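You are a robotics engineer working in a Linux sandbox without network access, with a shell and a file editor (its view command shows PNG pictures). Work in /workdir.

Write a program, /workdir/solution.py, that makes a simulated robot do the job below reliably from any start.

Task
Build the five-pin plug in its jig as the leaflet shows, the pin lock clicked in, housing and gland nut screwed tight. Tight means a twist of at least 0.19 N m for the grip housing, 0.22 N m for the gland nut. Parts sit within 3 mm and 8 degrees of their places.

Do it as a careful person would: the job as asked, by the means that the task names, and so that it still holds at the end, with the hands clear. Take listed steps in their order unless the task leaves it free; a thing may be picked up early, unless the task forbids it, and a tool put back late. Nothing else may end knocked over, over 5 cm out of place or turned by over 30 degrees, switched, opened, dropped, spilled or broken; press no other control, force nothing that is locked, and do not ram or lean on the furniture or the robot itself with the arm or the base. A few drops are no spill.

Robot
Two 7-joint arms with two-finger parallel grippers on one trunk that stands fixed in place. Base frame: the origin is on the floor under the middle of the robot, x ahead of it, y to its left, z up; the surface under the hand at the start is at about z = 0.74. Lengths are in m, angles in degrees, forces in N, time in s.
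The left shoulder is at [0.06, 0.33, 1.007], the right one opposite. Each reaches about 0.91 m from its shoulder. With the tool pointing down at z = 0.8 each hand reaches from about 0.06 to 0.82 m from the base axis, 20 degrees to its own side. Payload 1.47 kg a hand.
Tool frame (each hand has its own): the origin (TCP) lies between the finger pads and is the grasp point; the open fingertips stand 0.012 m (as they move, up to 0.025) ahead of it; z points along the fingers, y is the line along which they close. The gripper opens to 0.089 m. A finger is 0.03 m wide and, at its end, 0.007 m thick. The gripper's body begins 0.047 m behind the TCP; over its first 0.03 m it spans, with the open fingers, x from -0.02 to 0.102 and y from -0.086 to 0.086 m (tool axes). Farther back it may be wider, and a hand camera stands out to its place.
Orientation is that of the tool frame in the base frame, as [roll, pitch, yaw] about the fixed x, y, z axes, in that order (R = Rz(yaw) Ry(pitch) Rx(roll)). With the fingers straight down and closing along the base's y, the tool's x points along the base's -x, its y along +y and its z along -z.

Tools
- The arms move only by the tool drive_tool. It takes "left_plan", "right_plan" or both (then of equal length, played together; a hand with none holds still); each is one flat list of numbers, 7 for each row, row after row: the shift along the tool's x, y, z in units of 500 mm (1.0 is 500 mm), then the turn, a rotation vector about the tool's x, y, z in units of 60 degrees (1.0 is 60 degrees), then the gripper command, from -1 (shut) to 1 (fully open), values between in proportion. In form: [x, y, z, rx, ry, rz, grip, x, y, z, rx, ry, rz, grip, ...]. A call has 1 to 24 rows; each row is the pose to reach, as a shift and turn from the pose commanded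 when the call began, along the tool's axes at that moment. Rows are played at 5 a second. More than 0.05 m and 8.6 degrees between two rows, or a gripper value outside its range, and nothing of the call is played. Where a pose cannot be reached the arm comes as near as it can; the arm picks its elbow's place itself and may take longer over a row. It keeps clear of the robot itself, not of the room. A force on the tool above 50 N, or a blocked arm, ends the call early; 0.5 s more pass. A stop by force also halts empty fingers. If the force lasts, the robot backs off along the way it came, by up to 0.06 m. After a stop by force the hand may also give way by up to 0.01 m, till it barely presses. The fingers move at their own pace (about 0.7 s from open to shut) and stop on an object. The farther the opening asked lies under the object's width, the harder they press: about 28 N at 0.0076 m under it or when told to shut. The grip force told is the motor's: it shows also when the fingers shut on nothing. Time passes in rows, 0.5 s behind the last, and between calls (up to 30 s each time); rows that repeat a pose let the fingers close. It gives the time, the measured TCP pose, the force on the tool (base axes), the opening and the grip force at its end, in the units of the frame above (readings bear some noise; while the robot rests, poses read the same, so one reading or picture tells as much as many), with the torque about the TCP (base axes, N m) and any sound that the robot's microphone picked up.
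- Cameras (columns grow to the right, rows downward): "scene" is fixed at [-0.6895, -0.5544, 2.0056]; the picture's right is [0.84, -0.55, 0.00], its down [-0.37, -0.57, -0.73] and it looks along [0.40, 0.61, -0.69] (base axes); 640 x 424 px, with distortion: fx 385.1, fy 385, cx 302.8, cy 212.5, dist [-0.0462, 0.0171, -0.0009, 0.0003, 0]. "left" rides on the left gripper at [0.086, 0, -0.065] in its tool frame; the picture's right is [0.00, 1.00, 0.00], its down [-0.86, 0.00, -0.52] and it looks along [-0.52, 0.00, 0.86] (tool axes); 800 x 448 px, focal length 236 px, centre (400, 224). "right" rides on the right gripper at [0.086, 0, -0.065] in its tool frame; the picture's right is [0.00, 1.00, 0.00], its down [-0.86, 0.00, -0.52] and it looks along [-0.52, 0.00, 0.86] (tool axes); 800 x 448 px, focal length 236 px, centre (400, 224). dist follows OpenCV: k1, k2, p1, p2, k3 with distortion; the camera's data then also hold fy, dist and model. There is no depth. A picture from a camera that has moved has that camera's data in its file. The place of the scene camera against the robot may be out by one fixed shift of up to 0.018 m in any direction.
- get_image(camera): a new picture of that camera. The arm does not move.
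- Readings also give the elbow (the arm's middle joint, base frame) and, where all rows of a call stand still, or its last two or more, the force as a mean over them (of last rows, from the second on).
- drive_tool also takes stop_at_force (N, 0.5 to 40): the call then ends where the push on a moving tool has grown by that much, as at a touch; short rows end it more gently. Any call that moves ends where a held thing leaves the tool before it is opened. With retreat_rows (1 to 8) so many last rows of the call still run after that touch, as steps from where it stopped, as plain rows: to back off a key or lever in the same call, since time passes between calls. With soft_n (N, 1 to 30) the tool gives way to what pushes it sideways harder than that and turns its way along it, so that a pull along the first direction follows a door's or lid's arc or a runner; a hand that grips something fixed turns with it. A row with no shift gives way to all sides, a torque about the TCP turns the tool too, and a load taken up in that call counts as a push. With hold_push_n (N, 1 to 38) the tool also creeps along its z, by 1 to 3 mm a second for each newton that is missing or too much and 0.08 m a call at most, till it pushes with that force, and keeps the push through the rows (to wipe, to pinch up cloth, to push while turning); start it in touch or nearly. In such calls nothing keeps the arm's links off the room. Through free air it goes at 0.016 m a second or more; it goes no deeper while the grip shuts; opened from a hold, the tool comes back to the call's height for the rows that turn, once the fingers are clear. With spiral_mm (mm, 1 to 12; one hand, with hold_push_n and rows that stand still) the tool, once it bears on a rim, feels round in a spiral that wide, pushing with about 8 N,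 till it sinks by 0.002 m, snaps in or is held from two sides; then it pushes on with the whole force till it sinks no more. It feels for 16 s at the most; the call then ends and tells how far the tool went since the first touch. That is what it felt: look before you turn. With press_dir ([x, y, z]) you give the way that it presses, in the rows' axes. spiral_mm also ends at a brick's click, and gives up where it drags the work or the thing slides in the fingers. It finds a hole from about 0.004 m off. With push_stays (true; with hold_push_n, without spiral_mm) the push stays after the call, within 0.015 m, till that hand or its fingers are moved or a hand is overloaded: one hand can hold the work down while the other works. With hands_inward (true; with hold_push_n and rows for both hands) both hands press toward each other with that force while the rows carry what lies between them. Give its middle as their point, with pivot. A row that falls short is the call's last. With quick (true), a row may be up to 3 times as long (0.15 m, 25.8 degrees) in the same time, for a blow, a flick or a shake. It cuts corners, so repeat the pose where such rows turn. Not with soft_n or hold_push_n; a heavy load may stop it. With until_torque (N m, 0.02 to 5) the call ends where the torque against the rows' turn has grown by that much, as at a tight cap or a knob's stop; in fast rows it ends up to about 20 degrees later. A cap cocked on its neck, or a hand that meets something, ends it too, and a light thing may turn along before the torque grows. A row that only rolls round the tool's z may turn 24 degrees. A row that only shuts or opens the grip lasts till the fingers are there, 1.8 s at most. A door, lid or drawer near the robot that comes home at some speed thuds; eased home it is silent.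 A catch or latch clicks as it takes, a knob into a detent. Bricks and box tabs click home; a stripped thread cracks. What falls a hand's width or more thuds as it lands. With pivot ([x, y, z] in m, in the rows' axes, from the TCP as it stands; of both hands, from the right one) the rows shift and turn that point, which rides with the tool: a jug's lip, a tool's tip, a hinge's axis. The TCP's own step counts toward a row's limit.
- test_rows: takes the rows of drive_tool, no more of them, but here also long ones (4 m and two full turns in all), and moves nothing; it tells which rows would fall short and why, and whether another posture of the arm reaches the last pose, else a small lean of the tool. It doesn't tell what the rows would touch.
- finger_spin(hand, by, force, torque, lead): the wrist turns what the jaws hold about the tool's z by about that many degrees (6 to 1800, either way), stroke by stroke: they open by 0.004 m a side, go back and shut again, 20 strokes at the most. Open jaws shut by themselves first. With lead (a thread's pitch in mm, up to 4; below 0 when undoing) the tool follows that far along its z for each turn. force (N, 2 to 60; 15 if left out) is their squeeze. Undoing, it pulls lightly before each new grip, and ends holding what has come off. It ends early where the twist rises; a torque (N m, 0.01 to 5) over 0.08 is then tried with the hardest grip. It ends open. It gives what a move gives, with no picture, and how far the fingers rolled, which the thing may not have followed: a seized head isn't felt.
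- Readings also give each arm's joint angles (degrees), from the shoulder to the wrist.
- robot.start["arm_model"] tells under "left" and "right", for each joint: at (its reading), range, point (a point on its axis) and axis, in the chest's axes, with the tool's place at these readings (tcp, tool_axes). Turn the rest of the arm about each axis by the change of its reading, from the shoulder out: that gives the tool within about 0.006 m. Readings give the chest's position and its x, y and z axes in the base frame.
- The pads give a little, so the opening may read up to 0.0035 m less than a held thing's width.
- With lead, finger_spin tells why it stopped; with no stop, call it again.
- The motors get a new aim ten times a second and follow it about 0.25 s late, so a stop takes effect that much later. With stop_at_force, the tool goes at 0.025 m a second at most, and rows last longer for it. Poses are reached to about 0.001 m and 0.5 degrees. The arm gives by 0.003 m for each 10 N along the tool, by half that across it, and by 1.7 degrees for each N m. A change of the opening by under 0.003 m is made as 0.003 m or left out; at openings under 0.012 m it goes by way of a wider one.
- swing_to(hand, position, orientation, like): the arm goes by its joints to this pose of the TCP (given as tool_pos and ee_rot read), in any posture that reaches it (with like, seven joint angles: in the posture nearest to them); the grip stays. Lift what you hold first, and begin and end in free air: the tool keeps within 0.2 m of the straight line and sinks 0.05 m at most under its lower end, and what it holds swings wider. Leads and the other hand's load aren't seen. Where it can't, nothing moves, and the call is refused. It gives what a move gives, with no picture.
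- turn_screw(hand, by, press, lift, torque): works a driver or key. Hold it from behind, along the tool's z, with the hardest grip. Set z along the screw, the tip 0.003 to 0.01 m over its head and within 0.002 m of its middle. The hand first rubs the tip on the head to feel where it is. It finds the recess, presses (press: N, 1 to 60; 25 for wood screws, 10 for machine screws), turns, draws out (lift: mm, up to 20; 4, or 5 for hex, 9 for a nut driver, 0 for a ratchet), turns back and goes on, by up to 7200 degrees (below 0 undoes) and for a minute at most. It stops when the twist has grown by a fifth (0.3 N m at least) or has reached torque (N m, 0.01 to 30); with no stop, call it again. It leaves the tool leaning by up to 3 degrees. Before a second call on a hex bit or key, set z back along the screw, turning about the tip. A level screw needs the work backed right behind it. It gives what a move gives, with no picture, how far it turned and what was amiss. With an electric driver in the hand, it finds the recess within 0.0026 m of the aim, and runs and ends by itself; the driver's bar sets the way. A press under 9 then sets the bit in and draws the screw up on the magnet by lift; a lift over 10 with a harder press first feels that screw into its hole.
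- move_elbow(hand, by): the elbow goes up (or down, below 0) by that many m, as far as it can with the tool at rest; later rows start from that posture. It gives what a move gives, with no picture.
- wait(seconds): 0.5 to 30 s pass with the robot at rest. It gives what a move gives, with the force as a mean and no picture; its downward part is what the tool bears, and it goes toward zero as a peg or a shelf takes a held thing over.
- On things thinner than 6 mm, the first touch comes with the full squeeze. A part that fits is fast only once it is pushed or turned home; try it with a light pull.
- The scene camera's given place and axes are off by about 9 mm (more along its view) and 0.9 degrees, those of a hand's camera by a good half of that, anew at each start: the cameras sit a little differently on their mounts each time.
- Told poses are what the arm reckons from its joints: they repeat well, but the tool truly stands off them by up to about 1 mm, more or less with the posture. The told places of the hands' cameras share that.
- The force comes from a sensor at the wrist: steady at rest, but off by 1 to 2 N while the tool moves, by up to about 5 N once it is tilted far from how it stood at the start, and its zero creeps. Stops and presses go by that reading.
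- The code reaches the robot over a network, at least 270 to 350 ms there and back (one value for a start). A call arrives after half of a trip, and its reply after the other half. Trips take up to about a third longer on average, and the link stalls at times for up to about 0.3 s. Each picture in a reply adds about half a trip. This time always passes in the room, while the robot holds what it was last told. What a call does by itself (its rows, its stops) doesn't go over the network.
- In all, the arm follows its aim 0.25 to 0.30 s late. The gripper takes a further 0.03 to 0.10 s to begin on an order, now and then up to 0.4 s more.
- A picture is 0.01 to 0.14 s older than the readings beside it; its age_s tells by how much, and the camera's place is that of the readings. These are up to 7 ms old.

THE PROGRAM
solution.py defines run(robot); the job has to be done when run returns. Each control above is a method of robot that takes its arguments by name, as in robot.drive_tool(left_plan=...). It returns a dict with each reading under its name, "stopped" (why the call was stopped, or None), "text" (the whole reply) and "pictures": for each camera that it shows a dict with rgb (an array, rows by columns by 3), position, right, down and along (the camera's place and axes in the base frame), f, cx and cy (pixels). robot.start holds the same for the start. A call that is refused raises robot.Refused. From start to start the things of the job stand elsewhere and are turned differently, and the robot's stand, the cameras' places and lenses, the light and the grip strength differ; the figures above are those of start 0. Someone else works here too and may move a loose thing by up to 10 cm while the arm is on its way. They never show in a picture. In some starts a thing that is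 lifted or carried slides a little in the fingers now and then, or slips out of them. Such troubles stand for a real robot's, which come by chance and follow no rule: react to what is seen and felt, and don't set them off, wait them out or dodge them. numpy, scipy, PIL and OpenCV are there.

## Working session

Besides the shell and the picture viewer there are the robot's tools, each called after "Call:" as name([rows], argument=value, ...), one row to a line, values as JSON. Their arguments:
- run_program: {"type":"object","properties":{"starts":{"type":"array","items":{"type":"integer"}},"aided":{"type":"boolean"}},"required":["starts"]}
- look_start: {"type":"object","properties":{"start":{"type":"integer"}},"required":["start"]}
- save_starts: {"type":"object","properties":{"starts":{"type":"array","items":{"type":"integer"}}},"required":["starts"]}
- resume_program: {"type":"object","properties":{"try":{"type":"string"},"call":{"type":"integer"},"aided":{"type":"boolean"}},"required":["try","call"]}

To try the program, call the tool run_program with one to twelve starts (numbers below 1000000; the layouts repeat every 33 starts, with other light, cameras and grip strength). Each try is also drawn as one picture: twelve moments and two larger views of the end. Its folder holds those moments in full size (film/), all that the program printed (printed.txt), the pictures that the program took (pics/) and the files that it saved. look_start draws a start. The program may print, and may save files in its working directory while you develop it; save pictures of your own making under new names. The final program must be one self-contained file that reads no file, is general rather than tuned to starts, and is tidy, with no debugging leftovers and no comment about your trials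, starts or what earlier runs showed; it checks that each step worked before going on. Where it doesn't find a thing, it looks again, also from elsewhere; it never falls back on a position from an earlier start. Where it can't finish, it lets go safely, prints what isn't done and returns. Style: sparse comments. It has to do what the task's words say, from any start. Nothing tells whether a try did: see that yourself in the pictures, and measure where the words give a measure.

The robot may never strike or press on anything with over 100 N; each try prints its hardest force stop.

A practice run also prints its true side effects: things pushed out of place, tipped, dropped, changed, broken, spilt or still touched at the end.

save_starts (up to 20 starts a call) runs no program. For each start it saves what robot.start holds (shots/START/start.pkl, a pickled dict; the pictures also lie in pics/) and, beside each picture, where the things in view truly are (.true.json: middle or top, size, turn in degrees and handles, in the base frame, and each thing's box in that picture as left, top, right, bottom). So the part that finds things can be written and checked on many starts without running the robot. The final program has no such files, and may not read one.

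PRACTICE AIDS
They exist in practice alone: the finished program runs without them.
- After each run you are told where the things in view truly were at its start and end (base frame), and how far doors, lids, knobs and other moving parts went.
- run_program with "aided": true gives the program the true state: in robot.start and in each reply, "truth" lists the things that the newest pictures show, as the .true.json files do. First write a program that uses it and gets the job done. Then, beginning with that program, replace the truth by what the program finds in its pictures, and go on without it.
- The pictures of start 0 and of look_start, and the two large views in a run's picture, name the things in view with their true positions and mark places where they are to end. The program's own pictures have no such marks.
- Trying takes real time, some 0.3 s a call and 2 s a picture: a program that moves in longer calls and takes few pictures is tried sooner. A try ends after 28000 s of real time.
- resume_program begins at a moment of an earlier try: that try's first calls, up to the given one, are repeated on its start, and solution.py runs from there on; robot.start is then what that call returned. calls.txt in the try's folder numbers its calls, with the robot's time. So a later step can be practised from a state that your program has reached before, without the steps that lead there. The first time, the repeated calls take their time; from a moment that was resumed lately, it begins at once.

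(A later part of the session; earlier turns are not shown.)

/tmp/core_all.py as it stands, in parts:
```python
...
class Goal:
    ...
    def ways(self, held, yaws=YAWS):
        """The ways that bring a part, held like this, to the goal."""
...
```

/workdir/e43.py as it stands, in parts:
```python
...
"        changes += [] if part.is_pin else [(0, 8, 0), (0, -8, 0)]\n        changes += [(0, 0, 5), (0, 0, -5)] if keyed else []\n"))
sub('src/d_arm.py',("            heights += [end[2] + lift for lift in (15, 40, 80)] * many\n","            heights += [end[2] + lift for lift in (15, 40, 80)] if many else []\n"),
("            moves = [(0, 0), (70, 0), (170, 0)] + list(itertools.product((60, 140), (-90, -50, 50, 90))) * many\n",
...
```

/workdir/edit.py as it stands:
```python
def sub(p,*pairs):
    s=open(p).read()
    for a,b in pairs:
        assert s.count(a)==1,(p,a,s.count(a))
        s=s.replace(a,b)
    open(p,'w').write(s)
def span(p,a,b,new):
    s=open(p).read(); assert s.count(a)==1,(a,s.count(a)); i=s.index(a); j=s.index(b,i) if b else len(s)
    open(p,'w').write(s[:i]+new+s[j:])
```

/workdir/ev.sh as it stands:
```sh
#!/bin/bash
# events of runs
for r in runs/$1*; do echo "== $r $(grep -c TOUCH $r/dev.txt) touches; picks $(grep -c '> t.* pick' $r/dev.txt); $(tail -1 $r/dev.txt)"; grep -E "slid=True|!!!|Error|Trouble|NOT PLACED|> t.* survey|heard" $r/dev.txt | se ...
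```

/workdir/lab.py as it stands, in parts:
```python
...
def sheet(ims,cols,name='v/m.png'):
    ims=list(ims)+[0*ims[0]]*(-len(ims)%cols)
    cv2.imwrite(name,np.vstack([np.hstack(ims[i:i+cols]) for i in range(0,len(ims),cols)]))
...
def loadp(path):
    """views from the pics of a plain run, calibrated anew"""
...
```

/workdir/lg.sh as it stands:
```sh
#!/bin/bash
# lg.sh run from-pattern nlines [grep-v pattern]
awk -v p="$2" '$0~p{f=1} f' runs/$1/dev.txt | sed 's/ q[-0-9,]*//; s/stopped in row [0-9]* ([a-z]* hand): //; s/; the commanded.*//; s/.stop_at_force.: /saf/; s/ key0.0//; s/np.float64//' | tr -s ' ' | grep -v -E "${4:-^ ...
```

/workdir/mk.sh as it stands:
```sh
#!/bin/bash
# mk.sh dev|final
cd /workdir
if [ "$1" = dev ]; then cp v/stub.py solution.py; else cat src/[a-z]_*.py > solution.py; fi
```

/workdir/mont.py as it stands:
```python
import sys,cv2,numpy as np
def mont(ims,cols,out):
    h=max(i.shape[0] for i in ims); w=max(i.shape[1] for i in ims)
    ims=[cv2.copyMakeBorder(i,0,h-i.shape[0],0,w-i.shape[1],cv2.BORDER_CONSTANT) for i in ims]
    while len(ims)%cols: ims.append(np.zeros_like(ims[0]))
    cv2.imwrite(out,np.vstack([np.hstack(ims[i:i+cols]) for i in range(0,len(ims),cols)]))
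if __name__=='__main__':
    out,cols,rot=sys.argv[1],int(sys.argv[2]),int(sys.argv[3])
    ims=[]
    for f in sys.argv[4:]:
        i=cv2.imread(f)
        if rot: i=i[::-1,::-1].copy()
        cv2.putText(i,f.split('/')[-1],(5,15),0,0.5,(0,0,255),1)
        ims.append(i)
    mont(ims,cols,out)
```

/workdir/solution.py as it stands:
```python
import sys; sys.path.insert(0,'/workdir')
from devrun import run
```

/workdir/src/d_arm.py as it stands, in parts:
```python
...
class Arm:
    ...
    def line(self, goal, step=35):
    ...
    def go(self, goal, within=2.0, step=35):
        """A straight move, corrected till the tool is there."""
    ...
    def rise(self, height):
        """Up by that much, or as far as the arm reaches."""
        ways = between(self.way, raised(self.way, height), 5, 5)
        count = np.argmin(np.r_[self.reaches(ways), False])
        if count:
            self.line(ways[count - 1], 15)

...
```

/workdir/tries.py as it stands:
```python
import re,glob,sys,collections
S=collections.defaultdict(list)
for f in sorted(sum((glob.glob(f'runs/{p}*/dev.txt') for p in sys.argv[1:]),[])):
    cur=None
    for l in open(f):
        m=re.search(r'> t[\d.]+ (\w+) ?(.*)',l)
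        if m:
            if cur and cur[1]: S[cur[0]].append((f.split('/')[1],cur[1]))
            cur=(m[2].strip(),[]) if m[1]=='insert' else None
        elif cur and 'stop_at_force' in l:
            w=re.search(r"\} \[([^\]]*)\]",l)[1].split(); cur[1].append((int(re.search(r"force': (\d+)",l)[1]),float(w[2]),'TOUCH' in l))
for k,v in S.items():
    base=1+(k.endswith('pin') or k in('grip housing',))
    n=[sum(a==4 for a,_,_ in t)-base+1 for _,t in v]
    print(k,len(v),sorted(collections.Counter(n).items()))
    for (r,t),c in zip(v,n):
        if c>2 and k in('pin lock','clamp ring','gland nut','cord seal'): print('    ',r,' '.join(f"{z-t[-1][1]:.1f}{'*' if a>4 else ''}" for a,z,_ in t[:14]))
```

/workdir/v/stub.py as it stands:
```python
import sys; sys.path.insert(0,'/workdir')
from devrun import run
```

```bash
cd /workdir; ./ev.sh 038; python3 tries.py 038; ./lg.sh 038_start26 'insert pin lock' 24 'fit|colour'
```

```text
== runs/038_start26 8 touches; picks 14; real 473
 > t7.5 survey 
front shell 1 [(1, 1)]
earth pin 1 [(1, 1)]
brass pin 4 [(1, 4)]
pin lock 1 [(1, 1)]
grip housing 1 [(1, 1)]
cord seal 1 [(1, 1)]
clamp ring 1 [(1, 1)]
gland nut 1 [(1, 1)]
 > t518.1 insert pin lock
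 . t521.1 r drive n9 [ 630. -49.7 924.7 -155.9 -0. 0. ] F[-0.2, 0.3, 0.3] Mz0.0 w12.5 g25.9 
 . t522.4 r drive n1 [ 629.8 -50. 894.7 -155.9 -0. 0. ] F[-0.2, 0.2, -0.3] Mz-0.01 w12.5 g26.7 
 > INHAND pin lock slid=False before err[ 0.7 -0.1 -0.2] key0.6 truetilt 1 after err[0.1 0.2 0.3] key0.7 truetilt 1 d[-0.4 -0.5 -0.5] r-0.2 shares 0.85 0.85
 . t524.2 r drive n1 [ 631.6 -50.2 887.6 -155.9 -0. 0. ] F[-0.1, 0.2, 0.3] Mz0.0 w12.5 g26.1 
 . t525.4 r drive n1 [ 631.5 -50.3 885.4 -155.9 -0. 0. ] F[0.0, 0.1, 0.3] Mz0.01 w12.5 g25.7 
 . t527.2 r drive n11 {saf4} [ 631.8 -49.9 881.7 -155.9 -0. 0. ] F[-0.2, 0.1, 0.4] Mz0.0 w12.5 g26.3 TOUCH
 . t532.4 r drive n21 {'hold_push_n': 5, 'press_dir': [-0.002958019095844811, 1.3436798500096735e-19, 0.9999956250519442]} [ 631.7 -49.7 863.2 -155.9 -0.1 0. ] F[-2.4, -0.5, 4.0] Mz0.0 w12.5
 . t534.3 r drive n2 [ 631.5 -49.9 863.3 -155.9 -0. 0. ] F[-0.1, 0.1, 0.5] Mz0.0 w22.0 g0.1 
 . t535.8 r drive n3 [ 630.7 -50. 901.2 -155.9 -0.1 0. ] F[-0.4, -0.5, 0.4] Mz0.0 w22.0 g0.1 
 > t535.8 on_plug pin lock
 . t537.7 r drive n2 [ 631. -50.5 900.9 -155.9 -0. 0. ] F[0.0, 0.1, 0.4] Mz0.0 w70.4 g0.0 
 . t540.5 r drive n9 [ 623.7 -45.8 921.9 -220.2 -0. 0. ] F[0.7, -0.1, -0.1] Mz-0.02 w70.4 g0.0 
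 . t545.9 r drive n19 [631.7 -58.7 922.4 -80.2 -0.1 0. ] F[0.1, -0.7, -0.2] Mz0.0 w70.4 g0.0 
 > ONPLUG pin lock True placed
 > t545.9 click_lock 
 . t548.4 r drive n2 [631.5 -58.3 922.5 -80.3 -0.2 0. ] F[-0.1, -0.1, 0.4] Mz-0.01 w0.0 g19.7 
 . t551.3 r drive n10 [ 629.8 -49.8 897.5 -154.1 -0.1 0. ] F[-0.1, 0.0, 0.6] Mz0.0 w0.0 g20.2 
 . t552.5 r drive n1 [ 629.6 -50. 897.3 -153.9 -0.1 0. ] F[0.0, 0.0, 0.3] Mz-0.01 w0.0 g20.3 
 . t555.1 r drive n10 {saf3} [ 629.8 -50. 877.8 -153.9 -0.1 0. ] F[0.0, 0.1, 1.2] Mz0.0 w0.0 g22.0 TOUCH
 . t557.2 r drive n6 {'hold_push_n': 14} [ 630.9 -49. 877.4 -153.9 -0.5 0. ] F[-3.1, -1.8, 13.7] Mz-0.01 w0.0 g22.1 
 . t559.4 r drive n6 {'hold_push_n': 20} [ 631.8 -48.4 876.6 -154. -0.7 0. ] F[-4.9, -4.0, 20.8] Mz0.0 w0.0 g21.6 {'heard': 'snap'} 
 . t560.8 r drive n2 [ 631.5 -48.7 888.5 -154.5 -1. 0. ] F[-0.3, -0.2, 0.5] Mz0.0 w0.0 g20.2 
 > t560.8 put_in =========== grip housing
```

```bash
cd /workdir; for r in 036_start18 035_start16 030_start16; do ./lg.sh $r 'click_lock' 10 'fit|colour' | tail -7; done; ./lg.sh 038_start26 'put_in =========== grip housing' 8
```

```text
 . t586.3 l drive n1 [ 629.8 100. 896.9 -201.9 -0.2 0. ] F[-0.3, 0.0, -0.2] Mz0.01 w0.0 g22.7 
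 . t588.9 l drive n10 {saf3} [ 630.2 100.5 877.6 -201.9 -0.1 0. ] F[-0.6, 0.2, 0.5] Mz0.01 w0.0 g22.2 TOUCH
 . t590.9 l drive n6 {'hold_push_n': 14} [ 631.6 99.2 876.9 -201.9 -0.7 0. ] F[-3.8, 1.2, 14.5] Mz0.01 w0.0 g21.8 
 . t593.0 l drive n6 {'hold_push_n': 20} [ 631.3 99.2 876.5 -201.9 -0.5 0. ] F[-8.5, 3.2, 20.2] Mz0.0 w0.0 g22.1 {'heard': 'snap'} 
 . t594.2 l drive n2 [ 629.8 100.2 881.7 -201.9 -0.2 0. ] F[-0.6, 0.2, -0.4] Mz0.01 w0.0 g22.3 
 . t595.6 l drive n2 [ 629.9 100.3 898.2 -201.9 -0.2 0. ] F[-0.6, 0.2, -0.3] Mz0.01 w0.0 g22.8 
 > t595.6 put_in =========== grip housing
 . t775.9 r drive n1 [ 629.7 0.3 897.1 -149.6 0.2 0. ] F[0.5, -1.3, -0.6] Mz0.01 w0.0 g21.3 
 . t778.5 r drive n10 {saf3} [ 630. 0.3 878.2 -149.6 0.2 0. ] F[0.1, -0.9, -0.2] Mz0.02 w0.0 g21.8 TOUCH
 . t780.6 r drive n6 {'hold_push_n': 14} [ 630.2 1.2 877.8 -149.7 -0.3 0. ] F[-1.7, -2.9, 14.1] Mz0.01 w0.0 g22.0 
 . t782.6 r drive n6 {'hold_push_n': 20} [ 630.7 1.3 876.8 -149.7 -0.3 0. ] F[-4.7, -5.1, 21.4] Mz0.0 w0.0 g22.4 {'heard': 'snap'} 
 . t784.0 r drive n2 [ 629.3 -0.3 879.9 -149.6 0.2 0. ] F[0.3, -1.2, -0.8] Mz0.01 w0.0 g21.3 
 . t785.3 r drive n2 [ 629.6 0.3 898.2 -150.1 -0. 0. ] F[0.3, -1.0, -0.4] Mz0.01 w0.0 g21.5 
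 > t785.3 put_in =========== grip housing
 . t779.0 r drive n1 [ 629.9 -0.2 896.9 -149.6 -0.1 0. ] F[0.6, -1.1, -0.6] Mz0.01 w0.0 g21.2 
 . t781.6 r drive n10 {saf3} [ 629.8 -0.7 877.9 -149.6 -0. 0. ] F[0.1, -1.3, 0.1] Mz0.02 w0.0 g21.2 TOUCH
 . t783.7 r drive n6 {'hold_push_n': 14} [ 631.1 0.7 877.3 -149.7 -0.6 0. ] F[-2.4, -2.7, 13.6] Mz0.02 w0.0 g21.9 
 . t785.8 r drive n6 {'hold_push_n': 20} [ 631.1 0.8 876.9 -149.7 -0.6 0. ] F[-5.0, -4.8, 19.5] Mz0.01 w0.0 g21.6 {'heard': 'snap'} 
 . t787.1 r drive n2 [ 629.7 -0.4 881. -149.7 -0.2 0. ] F[0.4, -1.1, -0.6] Mz0.01 w0.0 g21.4 
 . t788.3 r drive n2 [ 629.9 -0.6 897.6 -150.2 -0.1 0. ] F[0.6, -1.0, -0.6] Mz0.01 w0.0 g21.7 
 > t788.3 put_in =========== grip housing
 > t560.8 put_in =========== grip housing
 grasp grip housing: ('right', array([ 689.5, -412.5, 773.1, -160. , -45. , -8. ]), (21.6), array([ 560., -380., 740.]), 0) 0.8s
 > t560.8 pick grip housing [ 755. -387. 775.] tilt 99
 . t563.6 r drive n2 [ 631.4 -48.5 888.5 -154.5 -1. 0. ] F[-0.1, 0.1, 0.5] Mz-0.01 w63.1 g0.1 
 . t566.8 r drive n11 [ 691. -402. 865.8 -229.6 -0.2 0. ] F[-0.4, 0.4, 0.5] Mz0.0 w63.1 g0.0 
 fit grip housing v1 #60 share 0.72 at [ 755.5 -388.6 776.1] moved [ 0. -0.4 0.9] tilt 99.5 x18.9 err[0.5 0.6 1.4] key-0.1 truetilt 99
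 fit grip housing v1 #60 share 0.72 at [ 755.5 -388.6 776.1] moved [ 1. -0.6 0.9] tilt 99.5 x18.8 err[0.5 0.6 1.4] key-0.1 truetilt 99
 fit grip housing v1 #60 share 0.20 at [ 748.8 -374.9 775. ] moved [ 1.9 -2.2 -0.2] tilt 99.5 x27.9 err[-3. 6.8 0.3] key8.9 truetilt 99
```

```bash
cd /workdir; cat > e44.py <<'EOF'
from edit import *
sub('src/d_arm.py',("            self.line(ways[count - 1], 15)","            self.go(ways[count - 1], 4.0, 15)"))
EOF
PYTHONPATH=. python3 e44.py; ./mk.sh final; cp solution.py v/cand1.py; python3 -c "import solution"; wc solution.py
```

```text
 1617  9912 80593 solution.py
```

Call:
run_program(starts=[100,101,102,103,104,105,106,107])

```text
start 100: the program ran to its end; ended at 1052 s after 416 calls; force stops 0; side effects: none; picture: runs/039_start100/film.png
truly, at the start (base frame, m): front shell middle [0.734, 0.049, 0.774], turned 21.0 degrees; brass pin middle [0.7, 0.27, 0.783], turned -90.0 degrees; brass pin middle [0.7, 0.24, 0.783], turned -90.0 degrees; green-banded earth pin middle [0.7, 0.21, 0.785], turned -90.0 degrees; brass pin middle [0.7, 0.18, 0.783], turned -90.0 degrees; brass pin middle [0.7, 0.15, 0.783], turned -90.0 degrees; cord seal middle [0.759, -0.334, 0.75], turned -8.0 degrees; clamp ring middle [0.432, -0.06, 0.747], turned -161.0 degrees; pin lock middle [0.667, -0.264, 0.76], turned -149.0 degrees; grip housing middle [0.421, -0.283, 0.766], turned -163.0 degrees; gland nut middle [0.617, 0.135, 0.756], turned 125.0 degrees; leaflet middle [0.902, 0.042, 0.873], turned -87.0 degrees
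truly, at the end (base frame, m): front shell middle [0.628, 0.0, 0.786], turned -88.0 degrees; clamp ring middle [0.629, 0.001, 0.914], turned -161.0 degrees; grip housing middle [0.63, 0.0, 0.855], turned -156.0 degrees; gland nut middle [0.63, 0.0, 0.909], turned 91.0 degrees; scrap tray middle [0.64, -0.68, 0.755], turned -90.0 degrees

start 101: the program ran to its end; ended at 925 s after 401 calls; force stops 0; side effects: none; picture: runs/039_start101/film.png
truly, at the start (base frame, m): front shell middle [0.49, 0.266, 0.774], turned 89.0 degrees; brass pin middle [0.7, 0.32, 0.783], turned -90.0 degrees; brass pin middle [0.7, 0.29, 0.783], turned -90.0 degrees; green-banded earth pin middle [0.7, 0.26, 0.785], turned -90.0 degrees; brass pin middle [0.7, 0.23, 0.783], turned -90.0 degrees; brass pin middle [0.7, 0.2, 0.783], turned -90.0 degrees; cord seal middle [0.528, 0.014, 0.75], turned 87.0 degrees; clamp ring middle [0.519, -0.122, 0.747], turned -135.0 degrees; pin lock middle [0.595, -0.211, 0.76], turned 35.0 degrees; grip housing middle [0.678, -0.062, 0.766], turned 21.0 degrees; gland nut middle [0.719, 0.08, 0.756], turned 155.0 degrees
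truly, at the end (base frame, m): front shell middle [0.628, 0.05, 0.786], turned -89.0 degrees; cord seal middle [0.629, 0.05, 0.908], turned 85.0 degrees; grip housing middle [0.63, 0.05, 0.855], turned 136.0 degrees; gland nut middle [0.63, 0.05, 0.909], turned 134.0 degrees; scrap tray middle [0.64, -0.63, 0.755], turned -90.0 degrees

start 102: the program ran to its end; ended at 989 s after 432 calls; force stops 0; side effects: none; picture: runs/039_start102/film.png
truly, at the start (base frame, m): front shell middle [0.812, 0.22, 0.774], turned 19.0 degrees; brass pin middle [0.7, 0.17, 0.783], turned -90.0 degrees; brass pin middle [0.7, 0.14, 0.783], turned -90.0 degrees; green-banded earth pin middle [0.7, 0.11, 0.785], turned -90.0 degrees; brass pin middle [0.7, 0.08, 0.783], turned -90.0 degrees; brass pin middle [0.7, 0.05, 0.783], turned -90.0 degrees; cord seal middle [0.602, -0.249, 0.75], turned 71.0 degrees; clamp ring middle [0.645, -0.433, 0.747], turned -166.0 degrees; pin lock middle [0.563, -0.339, 0.76], turned -101.0 degrees; grip housing middle [0.749, -0.148, 0.766], turned 69.0 degrees; gland nut middle [0.753, -0.026, 0.756], turned -18.0 degrees; two-way adapter middle [0.568, 0.771, 0.749], turned 10.0 degrees; brown mailer right inner wall middle [0.483, 0.906, 0.741], turned to 0.0 degrees (shut 90.0, open 0.0); brown mailer right wall top middle [0.483, 0.94, 0.741], turned to 0.0 degrees (shut 90.0, open 0.0); brown mailer right outer wall middle [0.483, 0.975, 0.741], turned to -0.0 degrees (shut 90.0, open 0.0); brown mailer right front ear middle [0.394, 0.984, 0.741], turned to -0.0 degrees (shut 90.0, open 0.0)
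truly, at the end (base frame, m): front shell middle [0.628, -0.1, 0.786], turned -90.0 degrees; brass pin middle [0.625, -0.086, 0.797], turned -106.0 degrees; brass pin middle [0.642, -0.092, 0.797], turned -42.0 degrees; green-banded earth pin middle [0.615, -0.1, 0.794], turned -43.0 degrees; brass pin middle [0.642, -0.109, 0.797], turned -119.0 degrees; brass pin middle [0.625, -0.115, 0.797], turned -43.0 degrees; cord seal middle [0.63, -0.1, 0.908], turned 72.0 degrees; pin lock middle [0.63, -0.1, 0.833], turned -90.0 degrees; grip housing middle [0.63, -0.1, 0.855], turned 76.0 degrees; gland nut middle [0.63, -0.1, 0.909], turned -2.0 degrees; two-way adapter middle [0.568, 0.771, 0.749], turned 10.0 degrees
truly, parts that move: brown mailer right inner wall turns from 90 (shut) to 0 (open) degrees: 0 at the start, 0 to 0 on the way, 0 at the end; brown mailer right wall top turns from 90 (shut) to 0 (open) degrees: 0 at the start, 0 to 0 on the way, 0 at the end; brown mailer right outer wall turns from 90 (shut) to 0 (open) degrees: -0 at the start, -0 to -0 on the way, -0 at the end; brown mailer right front ear turns from 90 (shut) to 0 (open) degrees: -0 at the start, -0 to -0 on the way, -0 at the end

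start 103: the program ran to its end; ended at 959 s after 392 calls; force stops 0; side effects: none; picture: runs/039_start103/film.png
truly, at the start (base frame, m): front shell middle [0.791, 0.277, 0.774], turned 120.0 degrees; brass pin middle [0.7, 0.22, 0.783], turned -90.0 degrees; brass pin middle [0.7, 0.19, 0.783], turned -90.0 degrees; green-banded earth pin middle [0.7, 0.16, 0.785], turned -90.0 degrees; brass pin middle [0.7, 0.13, 0.783], turned -90.0 degrees; brass pin middle [0.7, 0.1, 0.783], turned -90.0 degrees; cord seal middle [0.709, -0.396, 0.75], turned -7.0 degrees; clamp ring middle [0.527, -0.337, 0.747], turned 72.0 degrees; pin lock middle [0.752, -0.007, 0.76], turned -54.0 degrees; grip housing middle [0.729, -0.107, 0.766], turned 115.0 degrees; gland nut middle [0.685, -0.333, 0.756], turned -21.0 degrees; two-way adapter middle [0.568, 0.821, 0.749], turned 10.0 degrees; brown mailer right inner wall middle [0.483, 0.956, 0.741], turned to 0.0 degrees (shut 90.0, open 0.0)
truly, at the end (base frame, m): front shell middle [0.628, -0.05, 0.786], turned -90.0 degrees; green-banded earth pin middle [0.615, -0.05, 0.794], turned -63.0 degrees; brass pin middle [0.642, -0.059, 0.797], turned -111.0 degrees; brass pin middle [0.626, -0.065, 0.797], turned -59.0 degrees; cord seal middle [0.63, -0.051, 0.908], turned 55.0 degrees; pin lock middle [0.63, -0.05, 0.833], turned -91.0 degrees; grip housing middle [0.63, -0.05, 0.855], turned 157.0 degrees; gland nut middle [0.63, -0.05, 0.909], turned -16.0 degrees; two-way adapter middle [0.568, 0.821, 0.749], turned 10.0 degrees; scrap tray middle [0.64, -0.73, 0.755], turned -90.0 degrees
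truly, parts that move: brown mailer right inner wall turns from 90 (shut) to 0 (open) degrees: 0 at the start, 0 to 0 on the way, 0 at the end

start 104: the program ran to its end; ended at 991 s after 408 calls; force stops 0; side effects: none; picture: runs/039_start104/film.png
truly, at the start (base frame, m): front shell middle [0.575, 0.182, 0.774], turned -47.0 degrees; brass pin middle [0.7, 0.27, 0.783], turned -90.0 degrees; brass pin middle [0.7, 0.24, 0.783], turned -90.0 degrees; green-banded earth pin middle [0.7, 0.21, 0.785], turned -90.0 degrees; brass pin middle [0.7, 0.18, 0.783], turned -90.0 degrees; brass pin middle [0.7, 0.15, 0.783], turned -90.0 degrees; cord seal middle [0.696, 0.071, 0.75], turned 35.0 degrees; clamp ring middle [0.629, -0.324, 0.747], turned -172.0 degrees; pin lock middle [0.703, -0.109, 0.76], turned 84.0 degrees; grip housing middle [0.585, -0.141, 0.766], turned 178.0 degrees; gland nut middle [0.672, -0.218, 0.756], turned 28.0 degrees
truly, at the end (base frame, m): front shell middle [0.628, 0.0, 0.786], turned -90.0 degrees; cord seal middle [0.63, 0.0, 0.908], turned 7.0 degrees; clamp ring middle [0.63, 0.0, 0.914], turned -172.0 degrees; grip housing middle [0.63, 0.0, 0.855], turned 66.0 degrees; gland nut middle [0.63, 0.0, 0.909], turned 18.0 degrees; scrap tray middle [0.64, -0.68, 0.755], turned -90.0 degrees

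start 105: the program ran to its end; ended at 932 s after 408 calls; force stops 0; side effects: none; picture: runs/039_start105/film.png
truly, at the start (base frame, m): front shell middle [0.782, -0.07, 0.774], turned 119.0 degrees; brass pin middle [0.75, 0.32, 0.783], turned -90.0 degrees; brass pin middle [0.75, 0.29, 0.783], turned -90.0 degrees; green-banded earth pin middle [0.75, 0.26, 0.785], turned -90.0 degrees; brass pin middle [0.75, 0.23, 0.783], turned -90.0 degrees; brass pin middle [0.75, 0.2, 0.783], turned -90.0 degrees; cord seal middle [0.657, -0.088, 0.75], turned -31.0 degrees; clamp ring middle [0.629, -0.272, 0.747], turned -99.0 degrees; pin lock middle [0.538, -0.08, 0.76], turned 100.0 degrees; grip housing middle [0.698, -0.214, 0.766], turned 95.0 degrees; gland nut middle [0.644, 0.207, 0.756], turned 85.0 degrees
truly, at the end (base frame, m): front shell middle [0.678, 0.05, 0.786], turned -90.0 degrees; cord seal middle [0.68, 0.05, 0.908], turned -21.0 degrees; grip housing middle [0.68, 0.05, 0.855], turned -93.0 degrees; gland nut middle [0.68, 0.05, 0.909], turned 73.0 degrees; scrap tray middle [0.69, -0.63, 0.755], turned -90.0 degrees

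start 106: the program ran to its end; ended at 1013 s after 394 calls; force stops 0; side effects: none; picture: runs/039_start106/film.png
truly, at the start (base frame, m): front shell middle [0.601, -0.158, 0.774], turned 130.0 degrees; brass pin middle [0.7, 0.27, 0.783], turned -90.0 degrees; brass pin middle [0.7, 0.24, 0.783], turned -90.0 degrees; green-banded earth pin middle [0.7, 0.21, 0.785], turned -90.0 degrees; brass pin middle [0.7, 0.18, 0.783], turned -90.0 degrees; brass pin middle [0.7, 0.15, 0.783], turned -90.0 degrees; cord seal middle [0.576, -0.407, 0.75], turned -13.0 degrees; clamp ring middle [0.756, -0.274, 0.747], turned -78.0 degrees; pin lock middle [0.538, 0.133, 0.76], turned 147.0 degrees; grip housing middle [0.733, -0.059, 0.766], turned -105.0 degrees; gland nut middle [0.752, 0.099, 0.756], turned -157.0 degrees
truly, at the end (base frame, m): front shell middle [0.628, 0.0, 0.786], turned -90.0 degrees; clamp ring middle [0.629, 0.0, 0.914], turned -48.0 degrees; grip housing middle [0.63, 0.0, 0.855], turned 89.0 degrees; gland nut middle [0.63, 0.0, 0.909], turned -151.0 degrees; scrap tray middle [0.64, -0.68, 0.755], turned -90.0 degrees

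start 107: the program ran to its end; ended at 971 s after 470 calls; force stops 0; side effects: none; picture: runs/039_start107/film.png
truly, at the start (base frame, m): front shell middle [0.48, -0.052, 0.774], turned -173.0 degrees; brass pin middle [0.7, 0.17, 0.783], turned -90.0 degrees; brass pin middle [0.7, 0.14, 0.783], turned -90.0 degrees; green-banded earth pin middle [0.7, 0.11, 0.785], turned -90.0 degrees; brass pin middle [0.7, 0.08, 0.783], turned -90.0 degrees; brass pin middle [0.7, 0.05, 0.783], turned -90.0 degrees; cord seal middle [0.659, 0.009, 0.75], turned -37.0 degrees; clamp ring middle [0.506, -0.15, 0.747], turned 162.0 degrees; pin lock middle [0.481, -0.437, 0.76], turned -173.0 degrees; grip housing middle [0.592, -0.27, 0.766], turned 111.0 degrees; gland nut middle [0.756, -0.197, 0.756], turned 36.0 degrees; two-way adapter middle [0.568, 0.771, 0.749], turned 10.0 degrees
truly, at the end (base frame, m): front shell middle [0.628, -0.1, 0.786], turned -89.0 degrees; brass pin middle [0.7, 0.17, 0.783], turned -90.0 degrees; brass pin middle [0.7, 0.14, 0.783], turned -90.0 degrees; green-banded earth pin middle [0.616, -0.1, 0.795], turned -64.0 degrees; brass pin middle [0.48, -0.04, 0.745], turned 18.0 degrees; brass pin middle [0.626, -0.115, 0.797], turned -39.0 degrees; cord seal middle [0.659, 0.009, 0.75], turned -37.0 degrees; clamp ring middle [0.506, -0.15, 0.747], turned 162.0 degrees; pin lock middle [0.481, -0.437, 0.76], turned -173.0 degrees; grip housing middle [0.592, -0.27, 0.766], turned 111.0 degrees; gland nut middle [0.756, -0.197, 0.756], turned 36.0 degrees; two-way adapter middle [0.568, 0.771, 0.749], turned 10.0 degrees
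While putting in the brass pin: the brass pin slipped out of the fingers
While putting in the brass pin: the brass pin cannot be reached
While putting in the brass pin: the brass pin cannot be reached
While putting in the brass pin: the brass pin cannot be reached
While putting in the brass pin: the brass pin cannot be reached
While putting in the brass pin: the brass pin does not go in
Not done: putting in the brass pin, putting in the pin lock, clicking the pin lock in, putting in the grip housing, tightening the grip housing, putting in the cord seal, putting in the clamp ring, putting in the gland nut, tightening the gland nut
```

View /workdir/runs/039_start107/film.png

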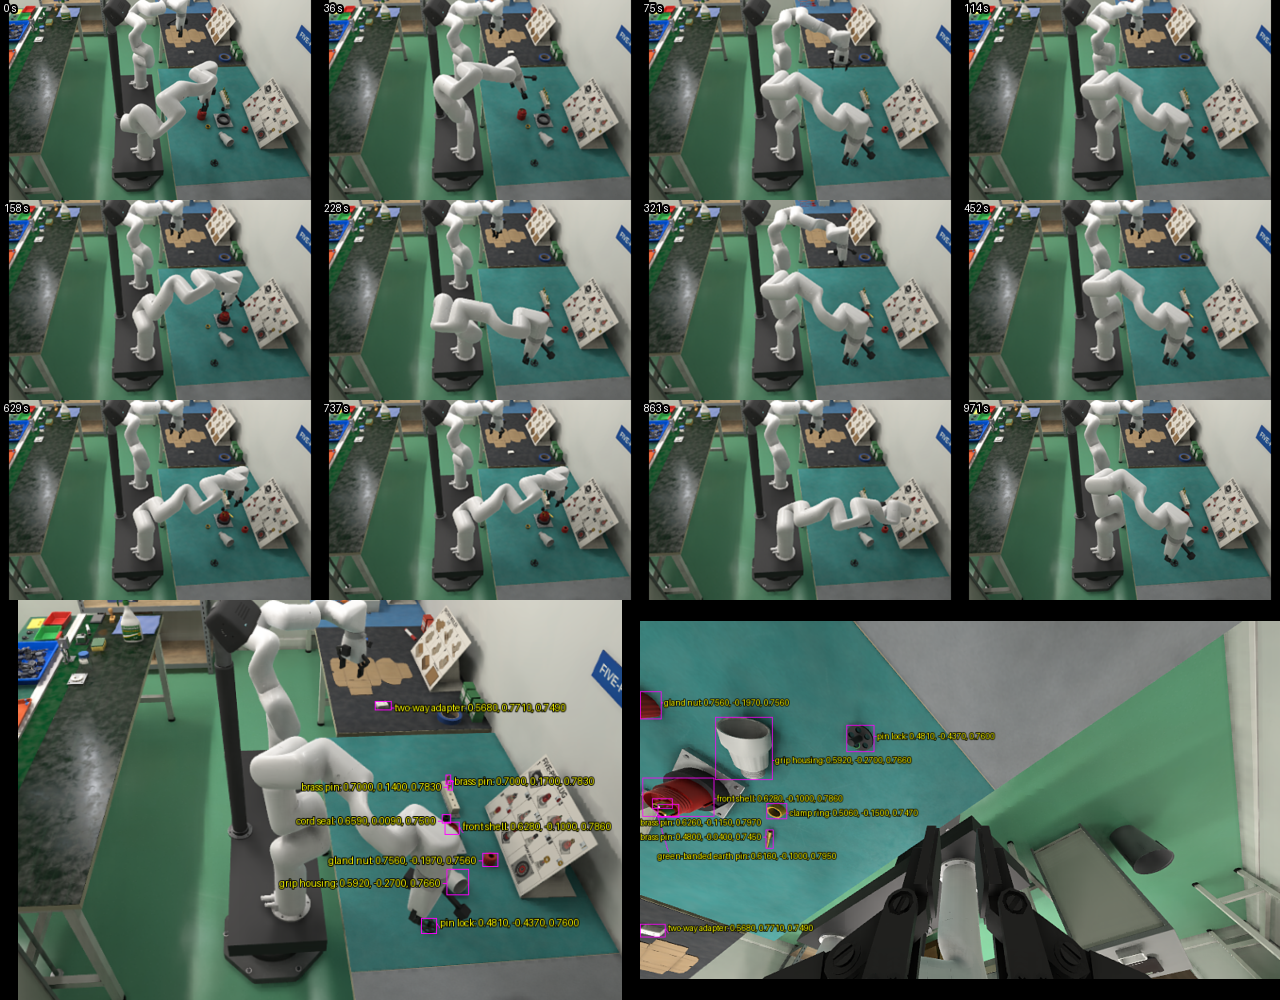

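```bash
cd /workdir; ls runs/039_start107 runs/039_start107/pics | tr '\n' ' ' | sed 's/[0-9]*_[a-z]*.json //g; s/.png//g' | cut -c1-1500; echo; sed -n 150,200p runs/039_start107/calls.txt | cut -c1-160; cat replay.py
```

```text
runs/039_start107: calls.txt film film pics printed.txt solution.py  runs/039_start107/pics: 000_left 000_right 000_scene 006_left 009_left 011_left 014_left 020_right 022_right 025_right 028_right 033_right 036_right 038_right 041_right 043_right 046_right 053_left 056_left 058_left 061_left 063_left 066_left 070_left 073_left 080_right 084_right 096_right 106_right 109_right 114_left 118_left 126_left 139_right 141_right 147_left 151_left 159_left 171_right 173_right 179_left 183_left 197_right 199_right 203_right 208_left 211_left 214_left 216_left 218_left 221_left 225_right 227_right 229_right 231_right 235_right 238_right 243_right 245_right 248_right 254_left 256_left 259_left 261_left 264_left 266_left 271_right 273_right 275_right 277_right 281_right 284_right 289_right 291_right 294_right 300_left 302_left 305_left 307_left 309_left 311_left 315_right 317_right 320_right 322_right 326_right 331_right 333_right 336_right 341_left 344_left 347_left 349_left 351_left 353_left 358_right 360_right 362_right 365_right 368_right 371_right 376_right 378_right 381_right 386_left 388_left 392_left 394_left 396_left 398_left 402_right 404_right 406_right 408_right 411_right 414_right 424_right 449_right 483_right 521_right 

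150 306.7 s drive_tool
151 309.4 s drive_tool
152 310.8 s drive_tool
153 312.6 s drive_tool
154 314.8 s drive_tool
155 316.2 s drive_tool
156 317.6 s drive_tool
157 320.7 s drive_tool
158 323.8 s drive_tool
159 325.0 s drive_tool
160 329.4 s drive_tool
161 329.7 s get_image
162 334.6 s drive_tool
163 334.9 s get_image
164 336.4 s drive_tool
165 339.3 s drive_tool
166 339.6 s get_image
167 347.7 s drive_tool
168 349.4 s drive_tool
169 353.3 s drive_tool
170 357.1 s drive_tool
171 357.4 s get_image
172 360.9 s drive_tool
173 361.1 s get_image
174 363.0 s drive_tool
175 366.4 s drive_tool
176 366.7 s get_image
177 369.7 s drive_tool
178 370.1 s get_image
179 373.5 s drive_tool
180 373.8 s get_image
181 376.9 s drive_tool
182 377.2 s get_image
183 381.1 s drive_tool
184 383.4 s drive_tool
185 385.7 s drive_tool
186 386.0 s get_image
187 388.4 s drive_tool
188 388.8 s get_image
189 391.4 s drive_tool
190 391.7 s get_image
191 394.1 s drive_tool
192 394.4 s get_image
193 398.7 s drive_tool
194 402.4 s drive_tool
195 402.7 s get_image
196 413.3 s drive_tool
197 414.7 s drive_tool
198 415.0 s get_image
199 428.6 s drive_tool
200 429.9 s drive_tool
from cover import *
import lab
def replay(path,n=0):
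    V=loadp(path); job=Job(R(n)); job.arms=[FArm(job.link,s) for s in('left','right')]
    for a in job.arms:
        a._w=a.unwound(ways_at((360,580*a.sign,1050),180+40*a.sign)); a._o=88
        a.park=lambda b=None:0; a.travel=lambda *x,**k:0
        q=[v for k,v in sorted(V.items()) if v.arm.side==a.side]
        for v in q: v.arm=a
        def look(q=q): v=q.pop(0); v.renew(); return v
        a.look=look
    job.get_ready()
    for v in V.values(): v.renew()
    return job,V
def check(job,V,part,ids):
    job.look_round=lambda *a,**k:[V[i] for i in ids]
    return job.on_plug(part),part in job.placed
```

```bash
cd /workdir; ./mk.sh dev
```

```text
(no output)
```

Call:
run_program(starts=[107], aided=true)

```text
start 107: the program ran to its end; ended at 916 s after 392 calls; force stops 0; side effects: none; picture: runs/040_start107/film.png
truly, at the start (base frame, m): front shell middle [0.48, -0.052, 0.774], turned -173.0 degrees; brass pin middle [0.7, 0.17, 0.783], turned -90.0 degrees; brass pin middle [0.7, 0.14, 0.783], turned -90.0 degrees; green-banded earth pin middle [0.7, 0.11, 0.785], turned -90.0 degrees; brass pin middle [0.7, 0.08, 0.783], turned -90.0 degrees; brass pin middle [0.7, 0.05, 0.783], turned -90.0 degrees; cord seal middle [0.659, 0.009, 0.75], turned -37.0 degrees; clamp ring middle [0.506, -0.15, 0.747], turned 162.0 degrees; pin lock middle [0.481, -0.437, 0.76], turned -173.0 degrees; grip housing middle [0.592, -0.27, 0.766], turned 111.0 degrees; gland nut middle [0.756, -0.197, 0.756], turned 36.0 degrees; two-way adapter middle [0.568, 0.771, 0.749], turned 10.0 degrees
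truly, at the end (base frame, m): front shell middle [0.628, -0.1, 0.786], turned -89.0 degrees; brass pin middle [0.625, -0.086, 0.797], turned -104.0 degrees; brass pin middle [0.642, -0.091, 0.797], turned -42.0 degrees; green-banded earth pin middle [0.615, -0.1, 0.794], turned -39.0 degrees; brass pin middle [0.642, -0.108, 0.797], turned -116.0 degrees; brass pin middle [0.626, -0.114, 0.797], turned -40.0 degrees; cord seal middle [0.63, -0.1, 0.908], turned -35.0 degrees; clamp ring middle [0.63, -0.1, 0.914], turned 123.0 degrees; pin lock middle [0.63, -0.1, 0.833], turned -88.0 degrees; grip housing middle [0.63, -0.1, 0.855], turned -88.0 degrees; gland nut middle [0.63, -0.1, 0.909], turned 10.0 degrees; two-way adapter middle [0.568, 0.771, 0.749], turned 10.0 degrees
```

```bash
cd /workdir; ./ev.sh 040; cat > t42.py <<'EOF'
from lab import *
V=loadp('runs/039_start107')
ids=[183,197,199,203,208,211,214,216,218,221,225,227]
ims=[]
for i in ids:
    im=cv2.resize(V[i].rgb[:,:,::-1],(533,299),interpolation=cv2.INTER_AREA).copy(); cv2.putText(im,f'{i} {np.round(V[i].tool[:3,3])}',(4,16),0,0.5,(0,255,255),1); ims.append(im)
sheet(ims,3)
EOF
python3 t42.py
```

```text
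== runs/040_start107 8 touches; picks 12; real 442
 > t7.4 survey 
```

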